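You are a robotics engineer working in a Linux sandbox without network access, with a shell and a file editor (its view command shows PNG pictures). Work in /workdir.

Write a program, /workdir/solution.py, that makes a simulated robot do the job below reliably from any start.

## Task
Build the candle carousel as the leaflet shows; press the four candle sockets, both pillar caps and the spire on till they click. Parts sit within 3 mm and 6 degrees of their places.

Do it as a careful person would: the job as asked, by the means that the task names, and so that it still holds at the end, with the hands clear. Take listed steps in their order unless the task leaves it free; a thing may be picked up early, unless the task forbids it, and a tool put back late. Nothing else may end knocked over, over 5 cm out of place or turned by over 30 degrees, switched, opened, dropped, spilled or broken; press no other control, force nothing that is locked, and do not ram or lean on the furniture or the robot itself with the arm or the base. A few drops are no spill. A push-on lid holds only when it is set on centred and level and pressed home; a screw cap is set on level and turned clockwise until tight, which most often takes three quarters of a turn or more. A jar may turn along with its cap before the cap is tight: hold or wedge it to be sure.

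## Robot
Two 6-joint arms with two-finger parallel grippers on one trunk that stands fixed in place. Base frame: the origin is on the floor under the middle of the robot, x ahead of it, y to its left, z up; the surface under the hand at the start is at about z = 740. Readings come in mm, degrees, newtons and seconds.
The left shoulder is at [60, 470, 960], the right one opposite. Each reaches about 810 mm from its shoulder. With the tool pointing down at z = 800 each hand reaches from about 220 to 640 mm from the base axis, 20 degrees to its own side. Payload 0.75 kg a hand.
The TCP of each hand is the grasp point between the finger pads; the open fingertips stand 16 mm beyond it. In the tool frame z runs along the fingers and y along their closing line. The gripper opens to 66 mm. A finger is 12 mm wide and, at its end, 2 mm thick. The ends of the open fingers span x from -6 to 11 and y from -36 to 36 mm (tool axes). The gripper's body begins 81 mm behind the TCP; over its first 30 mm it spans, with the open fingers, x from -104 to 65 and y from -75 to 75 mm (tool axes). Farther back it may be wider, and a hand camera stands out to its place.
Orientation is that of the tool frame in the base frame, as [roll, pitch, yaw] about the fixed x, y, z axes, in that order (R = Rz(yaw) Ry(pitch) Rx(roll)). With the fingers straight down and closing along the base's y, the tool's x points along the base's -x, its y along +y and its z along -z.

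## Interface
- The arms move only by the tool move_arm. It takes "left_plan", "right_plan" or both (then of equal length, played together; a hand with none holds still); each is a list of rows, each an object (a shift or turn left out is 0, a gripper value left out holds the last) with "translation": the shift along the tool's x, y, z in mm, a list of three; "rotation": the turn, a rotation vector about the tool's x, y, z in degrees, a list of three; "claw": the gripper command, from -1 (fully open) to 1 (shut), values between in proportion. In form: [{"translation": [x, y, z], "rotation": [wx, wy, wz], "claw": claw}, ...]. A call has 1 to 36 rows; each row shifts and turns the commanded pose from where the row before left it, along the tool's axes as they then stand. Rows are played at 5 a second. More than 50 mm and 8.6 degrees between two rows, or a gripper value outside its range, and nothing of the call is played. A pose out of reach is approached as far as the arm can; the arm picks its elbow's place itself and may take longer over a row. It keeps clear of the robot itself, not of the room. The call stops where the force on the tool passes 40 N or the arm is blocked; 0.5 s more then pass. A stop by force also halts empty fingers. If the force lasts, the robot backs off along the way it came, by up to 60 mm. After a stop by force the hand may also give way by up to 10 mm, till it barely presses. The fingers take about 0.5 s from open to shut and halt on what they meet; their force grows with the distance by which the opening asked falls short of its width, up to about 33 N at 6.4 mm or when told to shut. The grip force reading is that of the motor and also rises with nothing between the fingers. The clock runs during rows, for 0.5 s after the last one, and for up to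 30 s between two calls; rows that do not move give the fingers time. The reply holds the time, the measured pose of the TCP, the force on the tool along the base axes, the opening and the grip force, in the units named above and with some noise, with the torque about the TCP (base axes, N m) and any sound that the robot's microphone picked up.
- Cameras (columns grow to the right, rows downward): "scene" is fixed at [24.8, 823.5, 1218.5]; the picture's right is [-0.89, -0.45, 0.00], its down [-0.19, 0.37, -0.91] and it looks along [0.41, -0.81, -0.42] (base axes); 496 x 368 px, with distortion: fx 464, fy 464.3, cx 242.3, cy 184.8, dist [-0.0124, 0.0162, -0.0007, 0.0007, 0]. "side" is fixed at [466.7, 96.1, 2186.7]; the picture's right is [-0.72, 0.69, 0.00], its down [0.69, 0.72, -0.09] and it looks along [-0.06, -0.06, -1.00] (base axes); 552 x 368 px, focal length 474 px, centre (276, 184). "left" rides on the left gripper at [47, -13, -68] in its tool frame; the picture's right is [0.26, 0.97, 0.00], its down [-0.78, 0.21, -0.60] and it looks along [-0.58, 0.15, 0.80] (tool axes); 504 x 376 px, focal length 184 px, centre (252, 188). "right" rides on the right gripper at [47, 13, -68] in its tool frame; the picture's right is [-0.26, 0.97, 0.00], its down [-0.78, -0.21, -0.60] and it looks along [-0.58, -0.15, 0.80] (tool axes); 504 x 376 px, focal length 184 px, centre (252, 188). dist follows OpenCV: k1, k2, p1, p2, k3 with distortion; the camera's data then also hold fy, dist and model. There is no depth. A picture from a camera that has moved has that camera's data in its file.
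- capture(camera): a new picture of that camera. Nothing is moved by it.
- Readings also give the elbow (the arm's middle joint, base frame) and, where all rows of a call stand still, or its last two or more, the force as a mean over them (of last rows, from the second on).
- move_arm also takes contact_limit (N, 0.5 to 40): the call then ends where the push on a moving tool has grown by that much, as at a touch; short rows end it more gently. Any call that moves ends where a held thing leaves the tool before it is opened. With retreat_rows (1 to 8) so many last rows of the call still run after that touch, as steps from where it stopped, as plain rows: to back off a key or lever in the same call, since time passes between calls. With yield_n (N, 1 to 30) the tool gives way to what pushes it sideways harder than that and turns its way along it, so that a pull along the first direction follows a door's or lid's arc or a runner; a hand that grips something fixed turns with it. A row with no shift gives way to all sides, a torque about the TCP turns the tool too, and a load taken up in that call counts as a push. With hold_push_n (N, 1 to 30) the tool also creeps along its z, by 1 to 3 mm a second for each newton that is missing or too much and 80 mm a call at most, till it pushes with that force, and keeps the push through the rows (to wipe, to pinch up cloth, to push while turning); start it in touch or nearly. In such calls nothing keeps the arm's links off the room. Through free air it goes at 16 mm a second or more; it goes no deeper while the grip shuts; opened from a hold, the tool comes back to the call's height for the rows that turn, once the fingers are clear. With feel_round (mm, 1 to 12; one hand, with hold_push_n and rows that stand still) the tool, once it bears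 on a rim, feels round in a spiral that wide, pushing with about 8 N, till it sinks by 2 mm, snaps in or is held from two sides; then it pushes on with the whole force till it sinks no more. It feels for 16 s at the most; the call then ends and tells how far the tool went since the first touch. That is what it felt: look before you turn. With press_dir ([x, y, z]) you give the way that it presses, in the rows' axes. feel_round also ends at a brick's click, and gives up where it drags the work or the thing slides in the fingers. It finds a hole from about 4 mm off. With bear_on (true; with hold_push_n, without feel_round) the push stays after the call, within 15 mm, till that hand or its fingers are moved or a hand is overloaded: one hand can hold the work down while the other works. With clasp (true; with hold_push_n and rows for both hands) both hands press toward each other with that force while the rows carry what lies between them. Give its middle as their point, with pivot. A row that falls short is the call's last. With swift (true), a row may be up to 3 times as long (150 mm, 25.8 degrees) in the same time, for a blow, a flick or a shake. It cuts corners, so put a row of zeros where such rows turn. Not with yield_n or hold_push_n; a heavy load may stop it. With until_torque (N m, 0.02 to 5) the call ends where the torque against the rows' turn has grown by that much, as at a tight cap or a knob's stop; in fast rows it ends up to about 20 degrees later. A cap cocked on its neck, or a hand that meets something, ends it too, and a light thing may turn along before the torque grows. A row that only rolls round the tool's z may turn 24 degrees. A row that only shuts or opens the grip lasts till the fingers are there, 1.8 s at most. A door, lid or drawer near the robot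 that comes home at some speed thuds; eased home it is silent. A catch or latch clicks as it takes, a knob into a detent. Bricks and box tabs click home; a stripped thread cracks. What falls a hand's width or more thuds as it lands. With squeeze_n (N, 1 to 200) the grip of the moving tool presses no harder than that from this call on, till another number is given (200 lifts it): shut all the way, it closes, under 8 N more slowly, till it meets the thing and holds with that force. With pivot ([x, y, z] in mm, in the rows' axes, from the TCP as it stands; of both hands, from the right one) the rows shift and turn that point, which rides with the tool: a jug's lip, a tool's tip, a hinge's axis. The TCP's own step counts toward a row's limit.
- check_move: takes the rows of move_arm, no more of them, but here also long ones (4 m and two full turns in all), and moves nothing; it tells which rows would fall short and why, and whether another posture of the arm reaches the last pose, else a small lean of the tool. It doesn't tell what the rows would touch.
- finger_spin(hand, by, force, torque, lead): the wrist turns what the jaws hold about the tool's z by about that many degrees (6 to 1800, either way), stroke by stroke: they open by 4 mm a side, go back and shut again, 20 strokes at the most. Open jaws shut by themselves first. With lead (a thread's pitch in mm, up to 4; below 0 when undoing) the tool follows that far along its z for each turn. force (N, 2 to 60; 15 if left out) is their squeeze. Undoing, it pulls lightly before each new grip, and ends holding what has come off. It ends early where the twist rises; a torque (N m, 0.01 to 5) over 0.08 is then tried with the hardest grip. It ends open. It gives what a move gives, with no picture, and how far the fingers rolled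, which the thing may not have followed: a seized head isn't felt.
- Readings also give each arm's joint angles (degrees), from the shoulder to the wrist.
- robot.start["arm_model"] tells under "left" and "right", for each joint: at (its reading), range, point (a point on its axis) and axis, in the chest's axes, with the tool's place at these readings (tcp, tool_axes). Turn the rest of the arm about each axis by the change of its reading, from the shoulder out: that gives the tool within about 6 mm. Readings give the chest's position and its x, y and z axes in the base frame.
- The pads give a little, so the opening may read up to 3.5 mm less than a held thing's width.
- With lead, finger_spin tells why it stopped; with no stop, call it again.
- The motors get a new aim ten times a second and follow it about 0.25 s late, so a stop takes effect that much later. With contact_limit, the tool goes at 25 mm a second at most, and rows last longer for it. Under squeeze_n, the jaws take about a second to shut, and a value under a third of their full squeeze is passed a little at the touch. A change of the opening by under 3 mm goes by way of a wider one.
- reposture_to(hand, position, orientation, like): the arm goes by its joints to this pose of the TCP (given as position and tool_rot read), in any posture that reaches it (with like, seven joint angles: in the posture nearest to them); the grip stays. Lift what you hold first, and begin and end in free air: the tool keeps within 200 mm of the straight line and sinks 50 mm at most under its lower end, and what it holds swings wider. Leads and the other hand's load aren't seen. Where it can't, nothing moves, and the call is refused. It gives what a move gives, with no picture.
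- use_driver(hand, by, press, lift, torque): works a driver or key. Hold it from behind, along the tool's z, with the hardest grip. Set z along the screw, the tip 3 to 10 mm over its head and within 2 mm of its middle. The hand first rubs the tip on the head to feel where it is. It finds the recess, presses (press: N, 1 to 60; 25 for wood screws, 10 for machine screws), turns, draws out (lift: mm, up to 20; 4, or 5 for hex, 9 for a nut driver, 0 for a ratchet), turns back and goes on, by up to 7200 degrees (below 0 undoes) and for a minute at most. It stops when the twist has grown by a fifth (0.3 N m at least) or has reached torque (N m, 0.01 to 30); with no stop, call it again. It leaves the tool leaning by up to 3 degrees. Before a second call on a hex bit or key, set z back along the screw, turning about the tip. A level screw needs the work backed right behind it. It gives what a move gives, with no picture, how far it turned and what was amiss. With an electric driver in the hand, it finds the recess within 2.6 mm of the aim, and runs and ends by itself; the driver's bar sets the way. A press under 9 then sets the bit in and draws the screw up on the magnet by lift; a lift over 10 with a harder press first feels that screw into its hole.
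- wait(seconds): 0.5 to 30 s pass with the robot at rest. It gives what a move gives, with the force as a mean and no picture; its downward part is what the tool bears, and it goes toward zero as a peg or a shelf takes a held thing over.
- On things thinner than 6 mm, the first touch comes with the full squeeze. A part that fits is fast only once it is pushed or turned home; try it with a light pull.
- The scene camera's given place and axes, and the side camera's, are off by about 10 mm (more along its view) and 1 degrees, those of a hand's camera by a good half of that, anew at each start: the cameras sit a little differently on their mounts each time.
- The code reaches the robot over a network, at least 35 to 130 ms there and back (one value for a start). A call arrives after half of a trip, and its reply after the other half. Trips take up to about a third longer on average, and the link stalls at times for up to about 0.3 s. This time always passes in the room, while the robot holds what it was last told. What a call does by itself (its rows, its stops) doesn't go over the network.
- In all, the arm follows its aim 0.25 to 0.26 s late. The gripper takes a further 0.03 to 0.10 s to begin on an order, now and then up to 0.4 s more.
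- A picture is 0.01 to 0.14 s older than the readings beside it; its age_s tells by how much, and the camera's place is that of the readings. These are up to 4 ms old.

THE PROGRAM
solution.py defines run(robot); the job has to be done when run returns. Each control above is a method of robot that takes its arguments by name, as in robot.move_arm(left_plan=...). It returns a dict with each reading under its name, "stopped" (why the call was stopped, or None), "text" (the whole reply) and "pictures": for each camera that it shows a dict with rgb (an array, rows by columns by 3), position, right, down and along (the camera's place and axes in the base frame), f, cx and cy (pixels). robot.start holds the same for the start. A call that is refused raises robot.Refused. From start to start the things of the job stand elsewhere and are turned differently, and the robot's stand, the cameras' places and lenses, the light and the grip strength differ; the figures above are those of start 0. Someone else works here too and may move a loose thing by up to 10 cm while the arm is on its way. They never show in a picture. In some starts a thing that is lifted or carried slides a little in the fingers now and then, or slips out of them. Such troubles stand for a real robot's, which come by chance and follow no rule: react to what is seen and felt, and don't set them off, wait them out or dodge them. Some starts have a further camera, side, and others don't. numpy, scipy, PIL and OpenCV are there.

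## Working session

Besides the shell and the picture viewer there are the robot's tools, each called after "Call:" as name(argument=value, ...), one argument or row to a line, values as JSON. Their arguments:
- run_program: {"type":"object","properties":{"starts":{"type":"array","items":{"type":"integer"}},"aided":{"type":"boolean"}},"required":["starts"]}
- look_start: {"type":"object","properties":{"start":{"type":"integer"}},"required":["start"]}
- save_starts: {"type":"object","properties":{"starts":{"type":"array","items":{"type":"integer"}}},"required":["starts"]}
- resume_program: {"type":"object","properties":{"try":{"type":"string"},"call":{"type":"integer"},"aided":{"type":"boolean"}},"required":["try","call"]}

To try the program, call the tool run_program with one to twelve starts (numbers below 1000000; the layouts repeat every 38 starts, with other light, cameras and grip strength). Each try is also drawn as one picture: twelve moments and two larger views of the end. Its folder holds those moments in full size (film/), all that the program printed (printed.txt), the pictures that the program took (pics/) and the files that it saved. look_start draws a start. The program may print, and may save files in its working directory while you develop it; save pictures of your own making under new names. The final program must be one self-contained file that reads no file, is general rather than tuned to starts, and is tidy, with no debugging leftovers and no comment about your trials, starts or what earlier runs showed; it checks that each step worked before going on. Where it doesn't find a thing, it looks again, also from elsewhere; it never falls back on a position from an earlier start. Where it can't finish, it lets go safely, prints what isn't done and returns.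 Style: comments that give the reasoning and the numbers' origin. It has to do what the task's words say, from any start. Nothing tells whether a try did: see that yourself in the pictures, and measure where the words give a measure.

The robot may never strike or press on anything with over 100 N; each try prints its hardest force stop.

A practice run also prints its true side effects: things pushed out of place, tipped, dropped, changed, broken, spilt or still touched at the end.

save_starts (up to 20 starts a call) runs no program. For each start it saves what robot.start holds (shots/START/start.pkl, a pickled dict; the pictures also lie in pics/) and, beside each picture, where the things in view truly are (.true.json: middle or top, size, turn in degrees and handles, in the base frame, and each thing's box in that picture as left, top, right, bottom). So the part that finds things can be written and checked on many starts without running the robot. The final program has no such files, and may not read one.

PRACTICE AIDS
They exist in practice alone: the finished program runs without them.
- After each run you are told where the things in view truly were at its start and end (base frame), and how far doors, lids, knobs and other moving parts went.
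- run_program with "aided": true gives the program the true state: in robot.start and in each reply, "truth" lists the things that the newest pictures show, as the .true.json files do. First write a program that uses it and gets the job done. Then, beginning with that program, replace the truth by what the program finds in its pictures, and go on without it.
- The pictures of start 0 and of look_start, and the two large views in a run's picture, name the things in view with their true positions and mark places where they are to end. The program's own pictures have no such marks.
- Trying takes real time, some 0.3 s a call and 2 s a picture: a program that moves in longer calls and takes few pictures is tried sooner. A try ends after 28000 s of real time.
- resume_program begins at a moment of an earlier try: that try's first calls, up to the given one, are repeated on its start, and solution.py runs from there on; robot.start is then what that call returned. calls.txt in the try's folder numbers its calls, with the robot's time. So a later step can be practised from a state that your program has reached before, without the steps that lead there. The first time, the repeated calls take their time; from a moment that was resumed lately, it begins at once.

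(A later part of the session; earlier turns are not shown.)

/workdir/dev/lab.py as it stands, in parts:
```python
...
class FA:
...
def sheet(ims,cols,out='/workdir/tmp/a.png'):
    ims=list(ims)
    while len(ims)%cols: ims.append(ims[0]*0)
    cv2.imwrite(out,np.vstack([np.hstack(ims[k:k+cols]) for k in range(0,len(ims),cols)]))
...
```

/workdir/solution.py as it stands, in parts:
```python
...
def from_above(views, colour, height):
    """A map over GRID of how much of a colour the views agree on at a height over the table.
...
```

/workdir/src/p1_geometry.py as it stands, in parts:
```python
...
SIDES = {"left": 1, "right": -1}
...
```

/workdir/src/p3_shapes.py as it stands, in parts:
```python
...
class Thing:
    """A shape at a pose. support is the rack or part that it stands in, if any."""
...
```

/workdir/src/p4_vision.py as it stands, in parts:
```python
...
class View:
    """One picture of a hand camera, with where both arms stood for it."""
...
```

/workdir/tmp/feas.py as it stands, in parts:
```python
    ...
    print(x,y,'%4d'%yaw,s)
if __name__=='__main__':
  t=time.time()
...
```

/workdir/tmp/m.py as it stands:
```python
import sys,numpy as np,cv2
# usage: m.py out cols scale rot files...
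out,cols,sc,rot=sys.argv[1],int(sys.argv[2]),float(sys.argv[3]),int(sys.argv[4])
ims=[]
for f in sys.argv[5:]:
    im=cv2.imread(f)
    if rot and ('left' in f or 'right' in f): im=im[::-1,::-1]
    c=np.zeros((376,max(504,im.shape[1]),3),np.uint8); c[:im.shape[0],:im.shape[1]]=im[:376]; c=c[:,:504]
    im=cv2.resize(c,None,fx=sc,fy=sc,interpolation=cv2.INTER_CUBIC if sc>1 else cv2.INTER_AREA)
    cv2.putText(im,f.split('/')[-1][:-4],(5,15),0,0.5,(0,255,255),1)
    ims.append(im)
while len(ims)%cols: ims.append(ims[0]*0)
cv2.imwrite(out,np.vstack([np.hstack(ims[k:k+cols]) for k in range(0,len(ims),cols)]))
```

Call:
run_program(
  starts=[1,2,5,7,9,12,13,21,25,27,30,35],
  aided=true,
)

```text
start 1: the simulator could not run this start; take another

start 2: the program ran to its end; ended at 129 s after 53 calls; force stops 0; side effects: none; picture: runs/012_start2/film.png
truly, at the start (base frame, mm): carousel base middle [566.0, -95.0, 749.0], turned -91.0 degrees; red candle middle [462.0, 276.0, 780.0], turned -92.0 degrees; red candle middle [459.0, 220.0, 780.0], turned -92.0 degrees; red candle middle [457.0, 164.0, 780.0], turned -92.0 degrees; red candle middle [455.0, 108.0, 780.0], turned -92.0 degrees; spindle bush middle [504.0, -251.0, 750.0], turned 78.0 degrees; turntable middle [651.0, -415.0, 844.0], turned -95.0 degrees; wooden tree middle [705.0, -117.0, 766.0], turned 93.0 degrees; wooden tree middle [547.0, -266.0, 766.0], turned -10.0 degrees; wooden tree middle [532.0, -418.0, 766.0], turned -80.0 degrees; pillar middle [663.0, -271.0, 818.0], turned -95.0 degrees; pillar middle [658.0, -325.0, 818.0], turned -95.0 degrees; cross bar middle [429.0, -305.0, 745.0], turned -100.0 degrees; carousel fan middle [640.0, 193.0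, 756.0], turned -85.0 degrees; candle socket middle [406.0, 278.0, 763.0], turned -92.0 degrees; candle socket middle [404.0, 222.0, 763.0], turned -92.0 degrees
truly, at the end (base frame, mm): carousel base middle [566.0, -95.0, 749.0], turned -91.0 degrees; red candle middle [462.0, 276.0, 780.0], turned -92.0 degrees; red candle middle [459.0, 220.0, 780.0], turned -92.0 degrees; red candle middle [457.0, 164.0, 780.0], turned -92.0 degrees; red candle middle [455.0, 108.0, 780.0], turned -92.0 degrees; spindle bush middle [504.0, -251.0, 750.0], turned 78.0 degrees; turntable middle [651.0, -415.0, 844.0], turned -95.0 degrees; wooden tree middle [705.0, -117.0, 766.0], turned 93.0 degrees; wooden tree middle [547.0, -266.0, 766.0], turned -10.0 degrees; wooden tree middle [532.0, -418.0, 766.0], turned -80.0 degrees; pillar middle [663.0, -271.0, 818.0], turned -95.0 degrees; pillar middle [658.0, -325.0, 818.0], turned -95.0 degrees; cross bar middle [429.0, -305.0, 745.0], turned -100.0 degrees; carousel fan middle [640.0, 193.0, 756.0], turned -85.0 degrees; candle socket middle [406.0, 278.0, 763.0], turned -92.0 degrees; candle socket middle [404.0, 222.0, 763.0], turned -92.0 degrees
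[562.5 -94.6 740.0] 22 1.90

start 5: the simulator could not run this start; take another

start 7: the program ran to its end; ended at 125 s after 50 calls; force stops 0; side effects: none; picture: runs/012_start7/film.png
truly, at the start (base frame, mm): carousel base middle [603.0, 75.0, 749.0], turned -88.0 degrees; red candle middle [484.0, 463.0, 780.0], turned -100.0 degrees; red candle middle [475.0, 408.0, 780.0], turned -100.0 degrees; red candle middle [465.0, 352.0, 780.0], turned -100.0 degrees; red candle middle [456.0, 297.0, 780.0], turned -100.0 degrees; spindle bush middle [521.0, -211.0, 750.0], turned 109.0 degrees; turntable middle [602.0, -237.0, 844.0], turned -91.0 degrees; wooden tree middle [541.0, -353.0, 766.0], turned 111.0 degrees; wooden tree middle [718.0, -253.0, 766.0], turned 102.0 degrees; wooden tree middle [457.0, 52.0, 766.0], turned 132.0 degrees; pillar middle [606.0, -92.0, 818.0], turned -91.0 degrees; pillar middle [604.0, -147.0, 818.0], turned -91.0 degrees; cross bar middle [465.0, -193.0, 745.0], turned -100.0 degrees; carousel fan middle [642.0, 340.0, 756.0], turned 11.0 degrees; candle socket middle [429.0, 472.0, 763.0], turned -100.0 degrees; candle socket middle [420.0, 417.0, 763.0], turned -100.0 degrees
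truly, at the end (base frame, mm): carousel base middle [603.0, 75.0, 749.0], turned -88.0 degrees; red candle middle [484.0, 463.0, 780.0], turned -100.0 degrees; red candle middle [475.0, 408.0, 780.0], turned -100.0 degrees; red candle middle [465.0, 352.0, 780.0], turned -100.0 degrees; red candle middle [456.0, 297.0, 780.0], turned -100.0 degrees; spindle bush middle [521.0, -211.0, 750.0], turned 109.0 degrees; turntable middle [602.0, -237.0, 844.0], turned -91.0 degrees; wooden tree middle [541.0, -353.0, 766.0], turned 111.0 degrees; wooden tree middle [718.0, -253.0, 766.0], turned 102.0 degrees; wooden tree middle [457.0, 52.0, 766.0], turned 132.0 degrees; pillar middle [606.0, -92.0, 818.0], turned -91.0 degrees; pillar middle [604.0, -147.0, 818.0], turned -91.0 degrees; cross bar middle [465.0, -193.0, 745.0], turned -100.0 degrees; carousel fan middle [642.0, 340.0, 756.0], turned 11.0 degrees; candle socket middle [429.0, 472.0, 763.0], turned -100.0 degrees; candle socket middle [420.0, 417.0, 763.0], turned -100.0 degrees
[600.6 71.6 740.0] 21 369.41

start 9: the program ran to its end; ended at 129 s after 54 calls; force stops 0; side effects: none; picture: runs/012_start9/film.png
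truly, at the start (base frame, mm): carousel base middle [480.0, -7.0, 749.0], turned -87.0 degrees; red candle middle [394.0, 366.0, 780.0], turned -99.0 degrees; red candle middle [385.0, 311.0, 780.0], turned -99.0 degrees; red candle middle [376.0, 256.0, 780.0], turned -99.0 degrees; red candle middle [367.0, 200.0, 780.0], turned -99.0 degrees; spindle bush middle [341.0, -335.0, 750.0], turned -82.0 degrees; turntable middle [570.0, -345.0, 844.0], turned -87.0 degrees; wooden tree middle [280.0, -218.0, 766.0], turned -75.0 degrees; wooden tree middle [643.0, 77.0, 766.0], turned 152.0 degrees; wooden tree middle [444.0, -267.0, 766.0], turned 56.0 degrees; pillar middle [563.0, -200.0, 818.0], turned -87.0 degrees; pillar middle [565.0, -255.0, 818.0], turned -87.0 degrees; cross bar middle [303.0, 17.0, 745.0], turned -80.0 degrees; carousel fan middle [544.0, 294.0, 756.0], turned 164.0 degrees; candle socket middle [339.0, 375.0, 763.0], turned -99.0 degrees; candle socket middle [330.0, 320.0, 763.0], turned -99.0 degrees
truly, at the end (base frame, mm): carousel base middle [480.0, -7.0, 749.0], turned -87.0 degrees; red candle middle [394.0, 366.0, 780.0], turned -99.0 degrees; red candle middle [385.0, 311.0, 780.0], turned -99.0 degrees; red candle middle [376.0, 256.0, 780.0], turned -99.0 degrees; red candle middle [367.0, 200.0, 780.0], turned -99.0 degrees; spindle bush middle [341.0, -335.0, 750.0], turned -82.0 degrees; turntable middle [570.0, -345.0, 844.0], turned -87.0 degrees; wooden tree middle [280.0, -218.0, 766.0], turned -75.0 degrees; wooden tree middle [643.0, 77.0, 766.0], turned 152.0 degrees; wooden tree middle [444.0, -267.0, 766.0], turned 56.0 degrees; pillar middle [563.0, -200.0, 818.0], turned -87.0 degrees; pillar middle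 [565.0, -255.0, 818.0], turned -87.0 degrees; cross bar middle [303.0, 17.0, 745.0], turned -80.0 degrees; carousel fan middle [544.0, 294.0, 756.0], turned 164.0 degrees; candle socket middle [339.0, 375.0, 763.0], turned -99.0 degrees; candle socket middle [330.0, 320.0, 763.0], turned -99.0 degrees
[480.3 -5.4 740.0] 23 3.13

start 12: the program ran to its end; ended at 132 s after 52 calls; force stops 0; side effects: none; picture: runs/012_start12/film.png
truly, at the start (base frame, mm): carousel base middle [549.0, 13.0, 749.0], turned -104.0 degrees; red candle middle [388.0, 361.0, 780.0], turned -89.0 degrees; red candle middle [389.0, 305.0, 780.0], turned -89.0 degrees; red candle middle [390.0, 250.0, 780.0], turned -89.0 degrees; red candle middle [392.0, 194.0, 780.0], turned -89.0 degrees; spindle bush middle [482.0, -267.0, 750.0], turned -130.0 degrees; turntable middle [638.0, -320.0, 844.0], turned -89.0 degrees; wooden tree middle [475.0, -143.0, 766.0], turned -161.0 degrees; wooden tree middle [350.0, -153.0, 766.0], turned 38.0 degrees; wooden tree middle [419.0, -181.0, 766.0], turned 123.0 degrees; pillar middle [637.0, -175.0, 818.0], turned -89.0 degrees; pillar middle [637.0, -230.0, 818.0], turned -89.0 degrees; cross bar middle [390.0, -356.0, 745.0], turned -21.0 degrees; carousel fan middle [576.0, 370.0, 756.0], turned -15.0 degrees; candle socket middle [332.0, 360.0, 763.0], turned -89.0 degrees; candle socket middle [333.0, 304.0, 763.0], turned -89.0 degrees
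truly, at the end (base frame, mm): carousel base middle [549.0, 13.0, 749.0], turned -104.0 degrees; red candle middle [388.0, 361.0, 780.0], turned -89.0 degrees; red candle middle [389.0, 305.0, 780.0], turned -89.0 degrees; red candle middle [390.0, 250.0, 780.0], turned -89.0 degrees; red candle middle [392.0, 194.0, 780.0], turned -89.0 degrees; spindle bush middle [482.0, -267.0, 750.0], turned -130.0 degrees; turntable middle [638.0, -320.0, 844.0], turned -89.0 degrees; wooden tree middle [475.0, -143.0, 766.0], turned -161.0 degrees; wooden tree middle [350.0, -153.0, 766.0], turned 38.0 degrees; wooden tree middle [419.0, -181.0, 766.0], turned 123.0 degrees; pillar middle [637.0, -175.0, 818.0], turned -89.0 degrees; pillar middle [637.0, -230.0, 818.0], turned -89.0 degrees; cross bar middle [390.0, -356.0, 745.0], turned -21.0 degrees; carousel fan middle [576.0, 370.0, 756.0], turned -15.0 degrees; candle socket middle [332.0, 360.0, 763.0], turned -89.0 degrees; candle socket middle [333.0, 304.0, 763.0], turned -89.0 degrees
[546.1 14.4 740.0] 22 4.37

start 13: the simulator could not run this start; take another

start 21: the program ran to its end; ended at 125 s after 53 calls; force stops 0; side effects: none; picture: runs/012_start21/film.png
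truly, at the start (base frame, mm): carousel base middle [522.0, 83.0, 749.0], turned -105.0 degrees; red candle middle [455.0, 460.0, 780.0], turned -98.0 degrees; red candle middle [447.0, 404.0, 780.0], turned -98.0 degrees; red candle middle [440.0, 349.0, 780.0], turned -98.0 degrees; red candle middle [433.0, 293.0, 780.0], turned -98.0 degrees; spindle bush middle [365.0, 12.0, 750.0], turned 69.0 degrees; turntable middle [498.0, -297.0, 844.0], turned -114.0 degrees; wooden tree middle [390.0, -178.0, 766.0], turned 59.0 degrees; wooden tree middle [332.0, 150.0, 766.0], turned -34.0 degrees; wooden tree middle [401.0, -75.0, 766.0], turned -137.0 degrees; pillar middle [556.0, -165.0, 818.0], turned -114.0 degrees; pillar middle [534.0, -215.0, 818.0], turned -114.0 degrees; cross bar middle [299.0, -203.0, 745.0], turned -81.0 degrees; carousel fan middle [695.0, 392.0, 756.0], turned -25.0 degrees; candle socket middle [399.0, 467.0, 763.0], turned -98.0 degrees; candle socket middle [392.0, 412.0, 763.0], turned -98.0 degrees
truly, at the end (base frame, mm): carousel base middle [522.0, 83.0, 749.0], turned -105.0 degrees; red candle middle [455.0, 460.0, 780.0], turned -98.0 degrees; red candle middle [447.0, 404.0, 780.0], turned -98.0 degrees; red candle middle [440.0, 349.0, 780.0], turned -98.0 degrees; red candle middle [433.0, 293.0, 780.0], turned -98.0 degrees; spindle bush middle [365.0, 12.0, 750.0], turned 69.0 degrees; turntable middle [498.0, -297.0, 844.0], turned -114.0 degrees; wooden tree middle [390.0, -178.0, 766.0], turned 59.0 degrees; wooden tree middle [332.0, 150.0, 766.0], turned -34.0 degrees; wooden tree middle [401.0, -75.0, 766.0], turned -137.0 degrees; pillar middle [556.0, -165.0, 818.0], turned -114.0 degrees; pillar middle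 [534.0, -215.0, 818.0], turned -114.0 degrees; cross bar middle [299.0, -203.0, 745.0], turned -81.0 degrees; carousel fan middle [695.0, 392.0, 756.0], turned -25.0 degrees; candle socket middle [399.0, 467.0, 763.0], turned -98.0 degrees; candle socket middle [392.0, 412.0, 763.0], turned -98.0 degrees
[530.4 86.4 740.0] 22 2.43

start 25: the simulator could not run this start; take another

start 27: the program ran to its end; ended at 132 s after 52 calls; force stops 0; side effects: none; picture: runs/012_start27/film.png
truly, at the start (base frame, mm): carousel base middle [573.0, 80.0, 749.0], turned 177.0 degrees; red candle middle [429.0, 405.0, 780.0], turned -98.0 degrees; red candle middle [421.0, 349.0, 780.0], turned -98.0 degrees; red candle middle [413.0, 294.0, 780.0], turned -98.0 degrees; red candle middle [405.0, 239.0, 780.0], turned -98.0 degrees; spindle bush middle [529.0, -387.0, 750.0], turned 118.0 degrees; turntable middle [608.0, -245.0, 844.0], turned -90.0 degrees; wooden tree middle [434.0, -52.0, 766.0], turned 14.0 degrees; wooden tree middle [689.0, -182.0, 766.0], turned 102.0 degrees; wooden tree middle [489.0, -63.0, 766.0], turned -10.0 degrees; pillar middle [608.0, -100.0, 818.0], turned -90.0 degrees; pillar middle [608.0, -155.0, 818.0], turned -90.0 degrees; cross bar middle [404.0, -179.0, 745.0], turned 10.0 degrees; carousel fan middle [651.0, 408.0, 756.0], turned 97.0 degrees; candle socket middle [373.0, 413.0, 763.0], turned -98.0 degrees; candle socket middle [366.0, 357.0, 763.0], turned -98.0 degrees
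truly, at the end (base frame, mm): carousel base middle [573.0, 80.0, 749.0], turned 177.0 degrees; red candle middle [429.0, 405.0, 780.0], turned -98.0 degrees; red candle middle [421.0, 349.0, 780.0], turned -98.0 degrees; red candle middle [413.0, 294.0, 780.0], turned -98.0 degrees; red candle middle [405.0, 239.0, 780.0], turned -98.0 degrees; spindle bush middle [529.0, -387.0, 750.0], turned 118.0 degrees; turntable middle [608.0, -245.0, 844.0], turned -90.0 degrees; wooden tree middle [434.0, -52.0, 766.0], turned 14.0 degrees; wooden tree middle [689.0, -182.0, 766.0], turned 102.0 degrees; wooden tree middle [489.0, -63.0, 766.0], turned -10.0 degrees; pillar middle [608.0, -100.0, 818.0], turned -90.0 degrees; pillar middle [608.0, -155.0, 818.0], turned -90.0 degrees; cross bar middle [404.0, -179.0, 745.0], turned 10.0 degrees; carousel fan middle [651.0, 408.0, 756.0], turned 97.0 degrees; candle socket middle [373.0, 413.0, 763.0], turned -98.0 degrees; candle socket middle [366.0, 357.0, 763.0], turned -98.0 degrees
[573.1 80.2 740.0] 22 6.51

start 30: the simulator could not run this start; take another

start 35: the program ran to its end; ended at 127 s after 53 calls; force stops 0; side effects: none; picture: runs/012_start35/film.png
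truly, at the start (base frame, mm): carousel base middle [580.0, 145.0, 749.0], turned 96.0 degrees; red candle middle [412.0, 440.0, 780.0], turned -87.0 degrees; red candle middle [415.0, 384.0, 780.0], turned -87.0 degrees; red candle middle [418.0, 328.0, 780.0], turned -87.0 degrees; red candle middle [421.0, 272.0, 780.0], turned -87.0 degrees; spindle bush middle [580.0, -348.0, 750.0], turned 166.0 degrees; turntable middle [642.0, -222.0, 844.0], turned -91.0 degrees; wooden tree middle [390.0, -177.0, 766.0], turned 121.0 degrees; wooden tree middle [340.0, 68.0, 766.0], turned -171.0 degrees; wooden tree middle [372.0, -60.0, 766.0], turned -95.0 degrees; pillar middle [643.0, -77.0, 818.0], turned -91.0 degrees; pillar middle [643.0, -132.0, 818.0], turned -91.0 degrees; cross bar middle [489.0, -37.0, 745.0], turned 155.0 degrees; carousel fan middle [596.0, 378.0, 756.0], turned 1.0 degrees; candle socket middle [356.0, 437.0, 763.0], turned -87.0 degrees; candle socket middle [359.0, 381.0, 763.0], turned -87.0 degrees
truly, at the end (base frame, mm): carousel base middle [580.0, 145.0, 749.0], turned 96.0 degrees; red candle middle [412.0, 440.0, 780.0], turned -87.0 degrees; red candle middle [415.0, 384.0, 780.0], turned -87.0 degrees; red candle middle [418.0, 328.0, 780.0], turned -87.0 degrees; red candle middle [421.0, 272.0, 780.0], turned -87.0 degrees; spindle bush middle [580.0, -348.0, 750.0], turned 166.0 degrees; turntable middle [642.0, -222.0, 844.0], turned -91.0 degrees; wooden tree middle [390.0, -177.0, 766.0], turned 121.0 degrees; wooden tree middle [340.0, 68.0, 766.0], turned -171.0 degrees; wooden tree middle [372.0, -60.0, 766.0], turned -95.0 degrees; pillar middle [643.0, -77.0, 818.0], turned -91.0 degrees; pillar middle [643.0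, -132.0, 818.0], turned -91.0 degrees; cross bar middle [489.0, -37.0, 745.0], turned 155.0 degrees; carousel fan middle [596.0, 378.0, 756.0], turned 1.0 degrees; candle socket middle [356.0, 437.0, 763.0], turned -87.0 degrees; candle socket middle [359.0, 381.0, 763.0], turned -87.0 degrees
[582.5 142.9 740.0] 22 17.21
```

```bash
cd /workdir; ls runs | grep 012; ls runs/012_start1 2>/dev/null; grep -E "travel|sighting|base" runs/012_start7/trace.txt | cut -c1-120 | awk 'NR%2==0 || /sighting/'; cat >> dev/lab.py <<'E'
SH={s.name:s for s in list(globals().values()) if isinstance(s,Shape)}
def load(run):
    d=glob.glob(f'/workdir/runs/{run}')[0]; f=open(d+'/log.pkl','rb'); L=[]
    try:
        while True: L.append(pickle.load(f))
    except EOFError: pass
    P=sorted([p for p in glob.glob(d+'/pics/*.png') if not os.path.basename(p).startswith('000_')],key=lambda p:int(os.path.basename(p).split('_')[0]))
    assert len(P)==len(L),(len(P),len(L))
    for e,p in zip(L,P): e['file']=p
    return L
def vw(e,arms=None):
    if arms is None: arms={s:FA(s,e['errors'][s]) for s in SIDES}
    for s,a in arms.items(): a.reading=e['reading'][s]; a.opening=e['w'][s]
    return View(arms[e['h']],dict(e['cam'],rgb=cv2.imread(e['file'])[...,::-1]),list(arms.values()))
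def things_of(e): return [Thing(SH[n],p) for n,p in e['things']]
def truth(start):
    import json
    return json.load(open(f'/workdir/shots/{start%38}/pics/000_scene.true.json'))['things']
E
python tmp/m.py tmp/a.png 4 0.95 1 $(ls runs/012_start7/pics/*.png | grep -v 000_ | head -12)
```

```text
012_start1
012_start12
012_start13
012_start2
012_start21
012_start25
012_start27
012_start30
012_start35
012_start5
012_start7
012_start9
log.pkl
pics
printed.txt
solution.py
trace.txt
  travel right [380.0 -470.0 1000.0] gap 45.00 miss [-2.4 -1.1 0.2 -0.2 0.4 -0.1] t 11.50
  travel left [380.0 470.0 1000.0] gap 45.00 miss [-0.4 -0.1 1.2 0.2 -0.1 -0.3] t 13.70
  travel left [581.6 330.2 1000.0] gap 45.00 miss [-2.5 0.0 0.1 0.1 -0.0 0.1] t 21.00
  travel left [321.4 67.4 1000.0] gap 45.00 miss [-0.7 -1.9 -0.5 -0.3 0.0 0.1] t 27.50
  travel left [380.0 470.0 1000.0] gap 45.00 miss [1.5 0.9 -0.5 0.0 -0.2 0.2] t 35.40
  travel right [528.2 -511.0 1000.0] gap 45.00 miss [-1.1 -0.3 1.5 -0.2 -0.3 -0.0] t 40.40
  travel right [526.9 -143.1 1000.0] gap 45.00 miss [0.4 -1.3 -0.9 -0.2 0.1 -0.2] t 47.00
  travel right [399.2 -258.0 1000.0] gap 45.00 miss [-0.8 -0.1 0.9 -0.0 0.2 0.1] t 54.40
sighting left 0.03 [7.6 17.7 21.6 4.9 5.6 6.2]
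sighting left 0.10 [3.6 20.6 20.1 3.8 5.5 5.6]
sighting left 0.78 [2.0 2.6 6.0 0.7 1.9 0.4]
sighting left 0.99 [0.2 0.2 0.3 0.2 0.2 0.1]
sighting left 0.96 [0.7 0.3 0.7 0.2 0.2 0.3]
sighting left 0.95 [0.5 0.5 0.7 0.2 0.2 0.2]
sighting right 0.00 [30.0 30.0 30.0 5.7 5.7 570.0]
sighting right 0.07 [13.2 23.0 19.7 5.6 5.4 14.3]
sighting right 0.00 [28.5 25.1 25.7 5.7 5.6 162.6]
sighting right 0.98 [0.3 0.4 0.4 0.2 0.2 0.2]
sighting right 0.97 [1.4 0.5 1.4 0.3 0.3 0.3]
sighting right 0.96 [0.7 0.9 0.8 0.2 0.2 0.3]
  travel left [380.0 470.0 1000.0] gap 45.00 miss [0.4 0.2 -0.8 -0.0 -0.1 0.1] t 57.10
sighting right 0.96 [0.4 0.5 0.5 0.1 0.2 0.2]
sighting right 0.98 [0.5 0.3 0.5 0.2 0.2 0.2]
sighting right 0.95 [0.3 0.5 0.6 0.2 0.2 0.2]
sighting right 0.96 [0.7 0.5 0.7 0.2 0.2 0.3]
sighting right 0.98 [0.6 0.3 0.6 0.2 0.2 0.2]
  travel left [431.2 173.6 1004.1] gap 45.00 miss [-0.7 0.8 1.7 0.1 -0.3 -0.0] t 104.00
sighting left 0.98 [0.4 0.3 0.4 0.2 0.1 0.1]
  travel left [615.4 205.7 989.8] gap 30.27 miss [-1.3 -0.7 3.7 -0.2 -0.1 0.1] t 110.90
sighting left 0.98 [0.2 0.3 0.3 0.1 0.2 0.1]
  travel left [455.1 222.8 996.6] gap 28.84 miss [-0.4 0.1 -0.4 -0.4 0.3 0.1] t 116.60
sighting left 0.97 [0.3 0.3 0.4 0.1 0.2 0.1]
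  travel left [357.1 68.5 1023.6] gap 36.23 miss [1.0 -0.0 1.3 -0.1 -0.4 -0.1] t 124.50
sighting left 0.97 [0.8 0.4 0.8 0.2 0.3 0.3]
```

View /workdir/tmp/a.png

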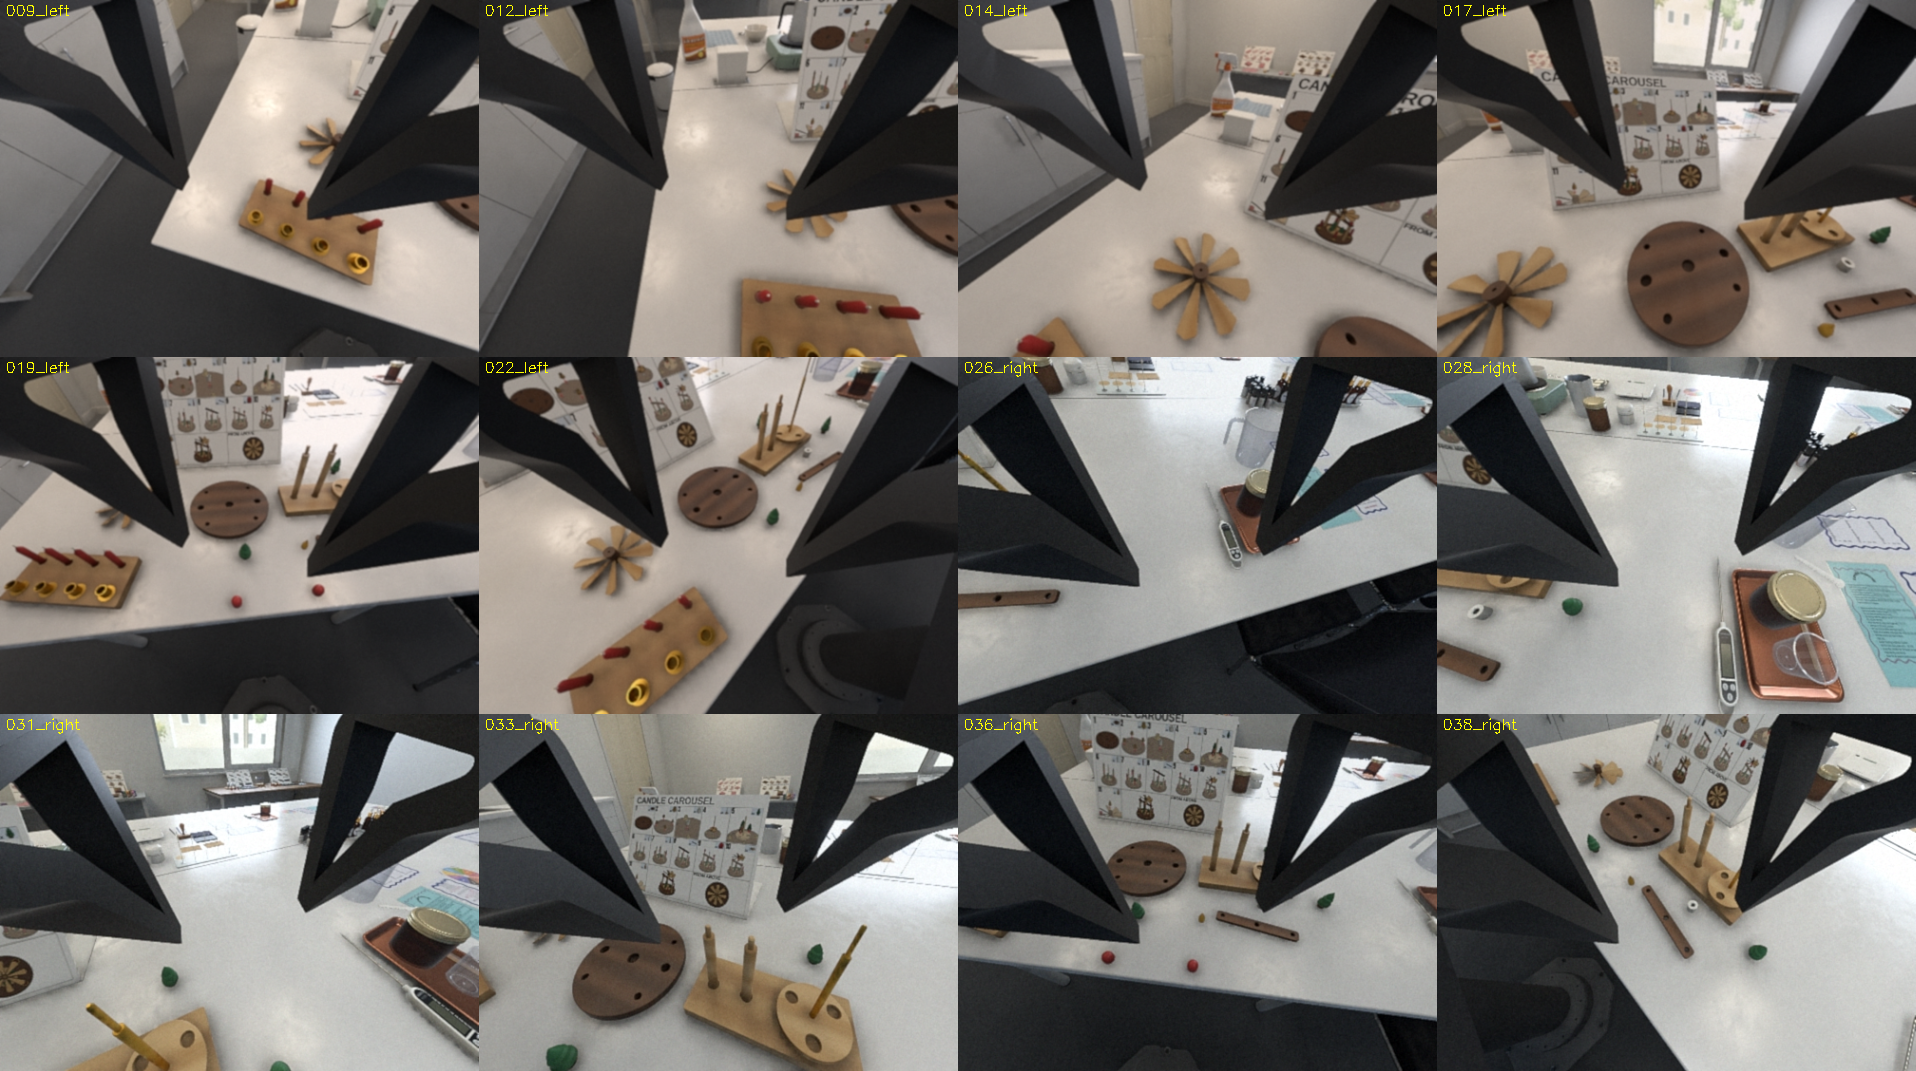

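```bash
cd /workdir && for s in 1 5 13 25 30; do echo "$s: $(ls runs/012_start$s/pics | wc -l) $(tail -1 runs/012_start$s/trace.txt | cut -c1-110) | $(cat runs/012_start$s/printed.txt | tail -2)"; done; ls -la --time-style=full-iso runs/012_start*/trace.txt runs/012_start1/solution.py | awk '{print $7,$9}'; free -g | head -2
cat > tmp/f1.py <<'E'
import sys; sys.path.insert(0,'dev')
import lab
from lab import *
def views_of(run,n=99):
    L=load(run); A={s:FA(s,L[-1]['errors'][s]) for s in SIDES}
    return [vw(e,A) for e in L[:n]]
if __name__=='__main__':
  ims=[]
  for s in (7,2,35):
    V=views_of(f'012_start{s}')
    for c,h in (('red',12),('green',25),('brass',12),('wood',18),('dark',10)):
        m,n=from_above(V,c,h); im=cv2.cvtColor((m[::-1,::-1]*255).astype(np.uint8),cv2.COLOR_GRAY2BGR); cv2.putText(im,c,(2,12),0,.5,(0,255,255)); ims.append(im)
    ims.append(cv2.applyColorMap((n[::-1,::-1].clip(0,8)*31).astype(np.uint8),cv2.COLORMAP_JET))
  sheet(ims,6)
E
python tmp/f1.py
```

```text
1: 52   #21 left | 
5: 48   #19 left | 
13: 36 sighting right 0.98 [0.3 0.5 0.6 0.2 0.2 0.2] | 
25: 34   #12 right | 
30: 36   #13 right | 
22:47:35.713153842 runs/012_start1/solution.py
22:51:32.565330338 runs/012_start1/trace.txt
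23:01:34.625352343 runs/012_start12/trace.txt
22:50:16.485327557 runs/012_start13/trace.txt
23:01:11.537351499 runs/012_start2/trace.txt
23:01:46.321352770 runs/012_start21/trace.txt
22:50:18.453327629 runs/012_start25/trace.txt
23:01:35.333352369 runs/012_start27/trace.txt
22:51:23.621330011 runs/012_start30/trace.txt
23:01:31.149352216 runs/012_start35/trace.txt
22:50:16.497327558 runs/012_start5/trace.txt
23:02:07.353353539 runs/012_start7/trace.txt
23:01:19.865351803 runs/012_start9/trace.txt
               total        used        free      shared  buff/cache   available
Mem:               3           0           3           0           0           3
```

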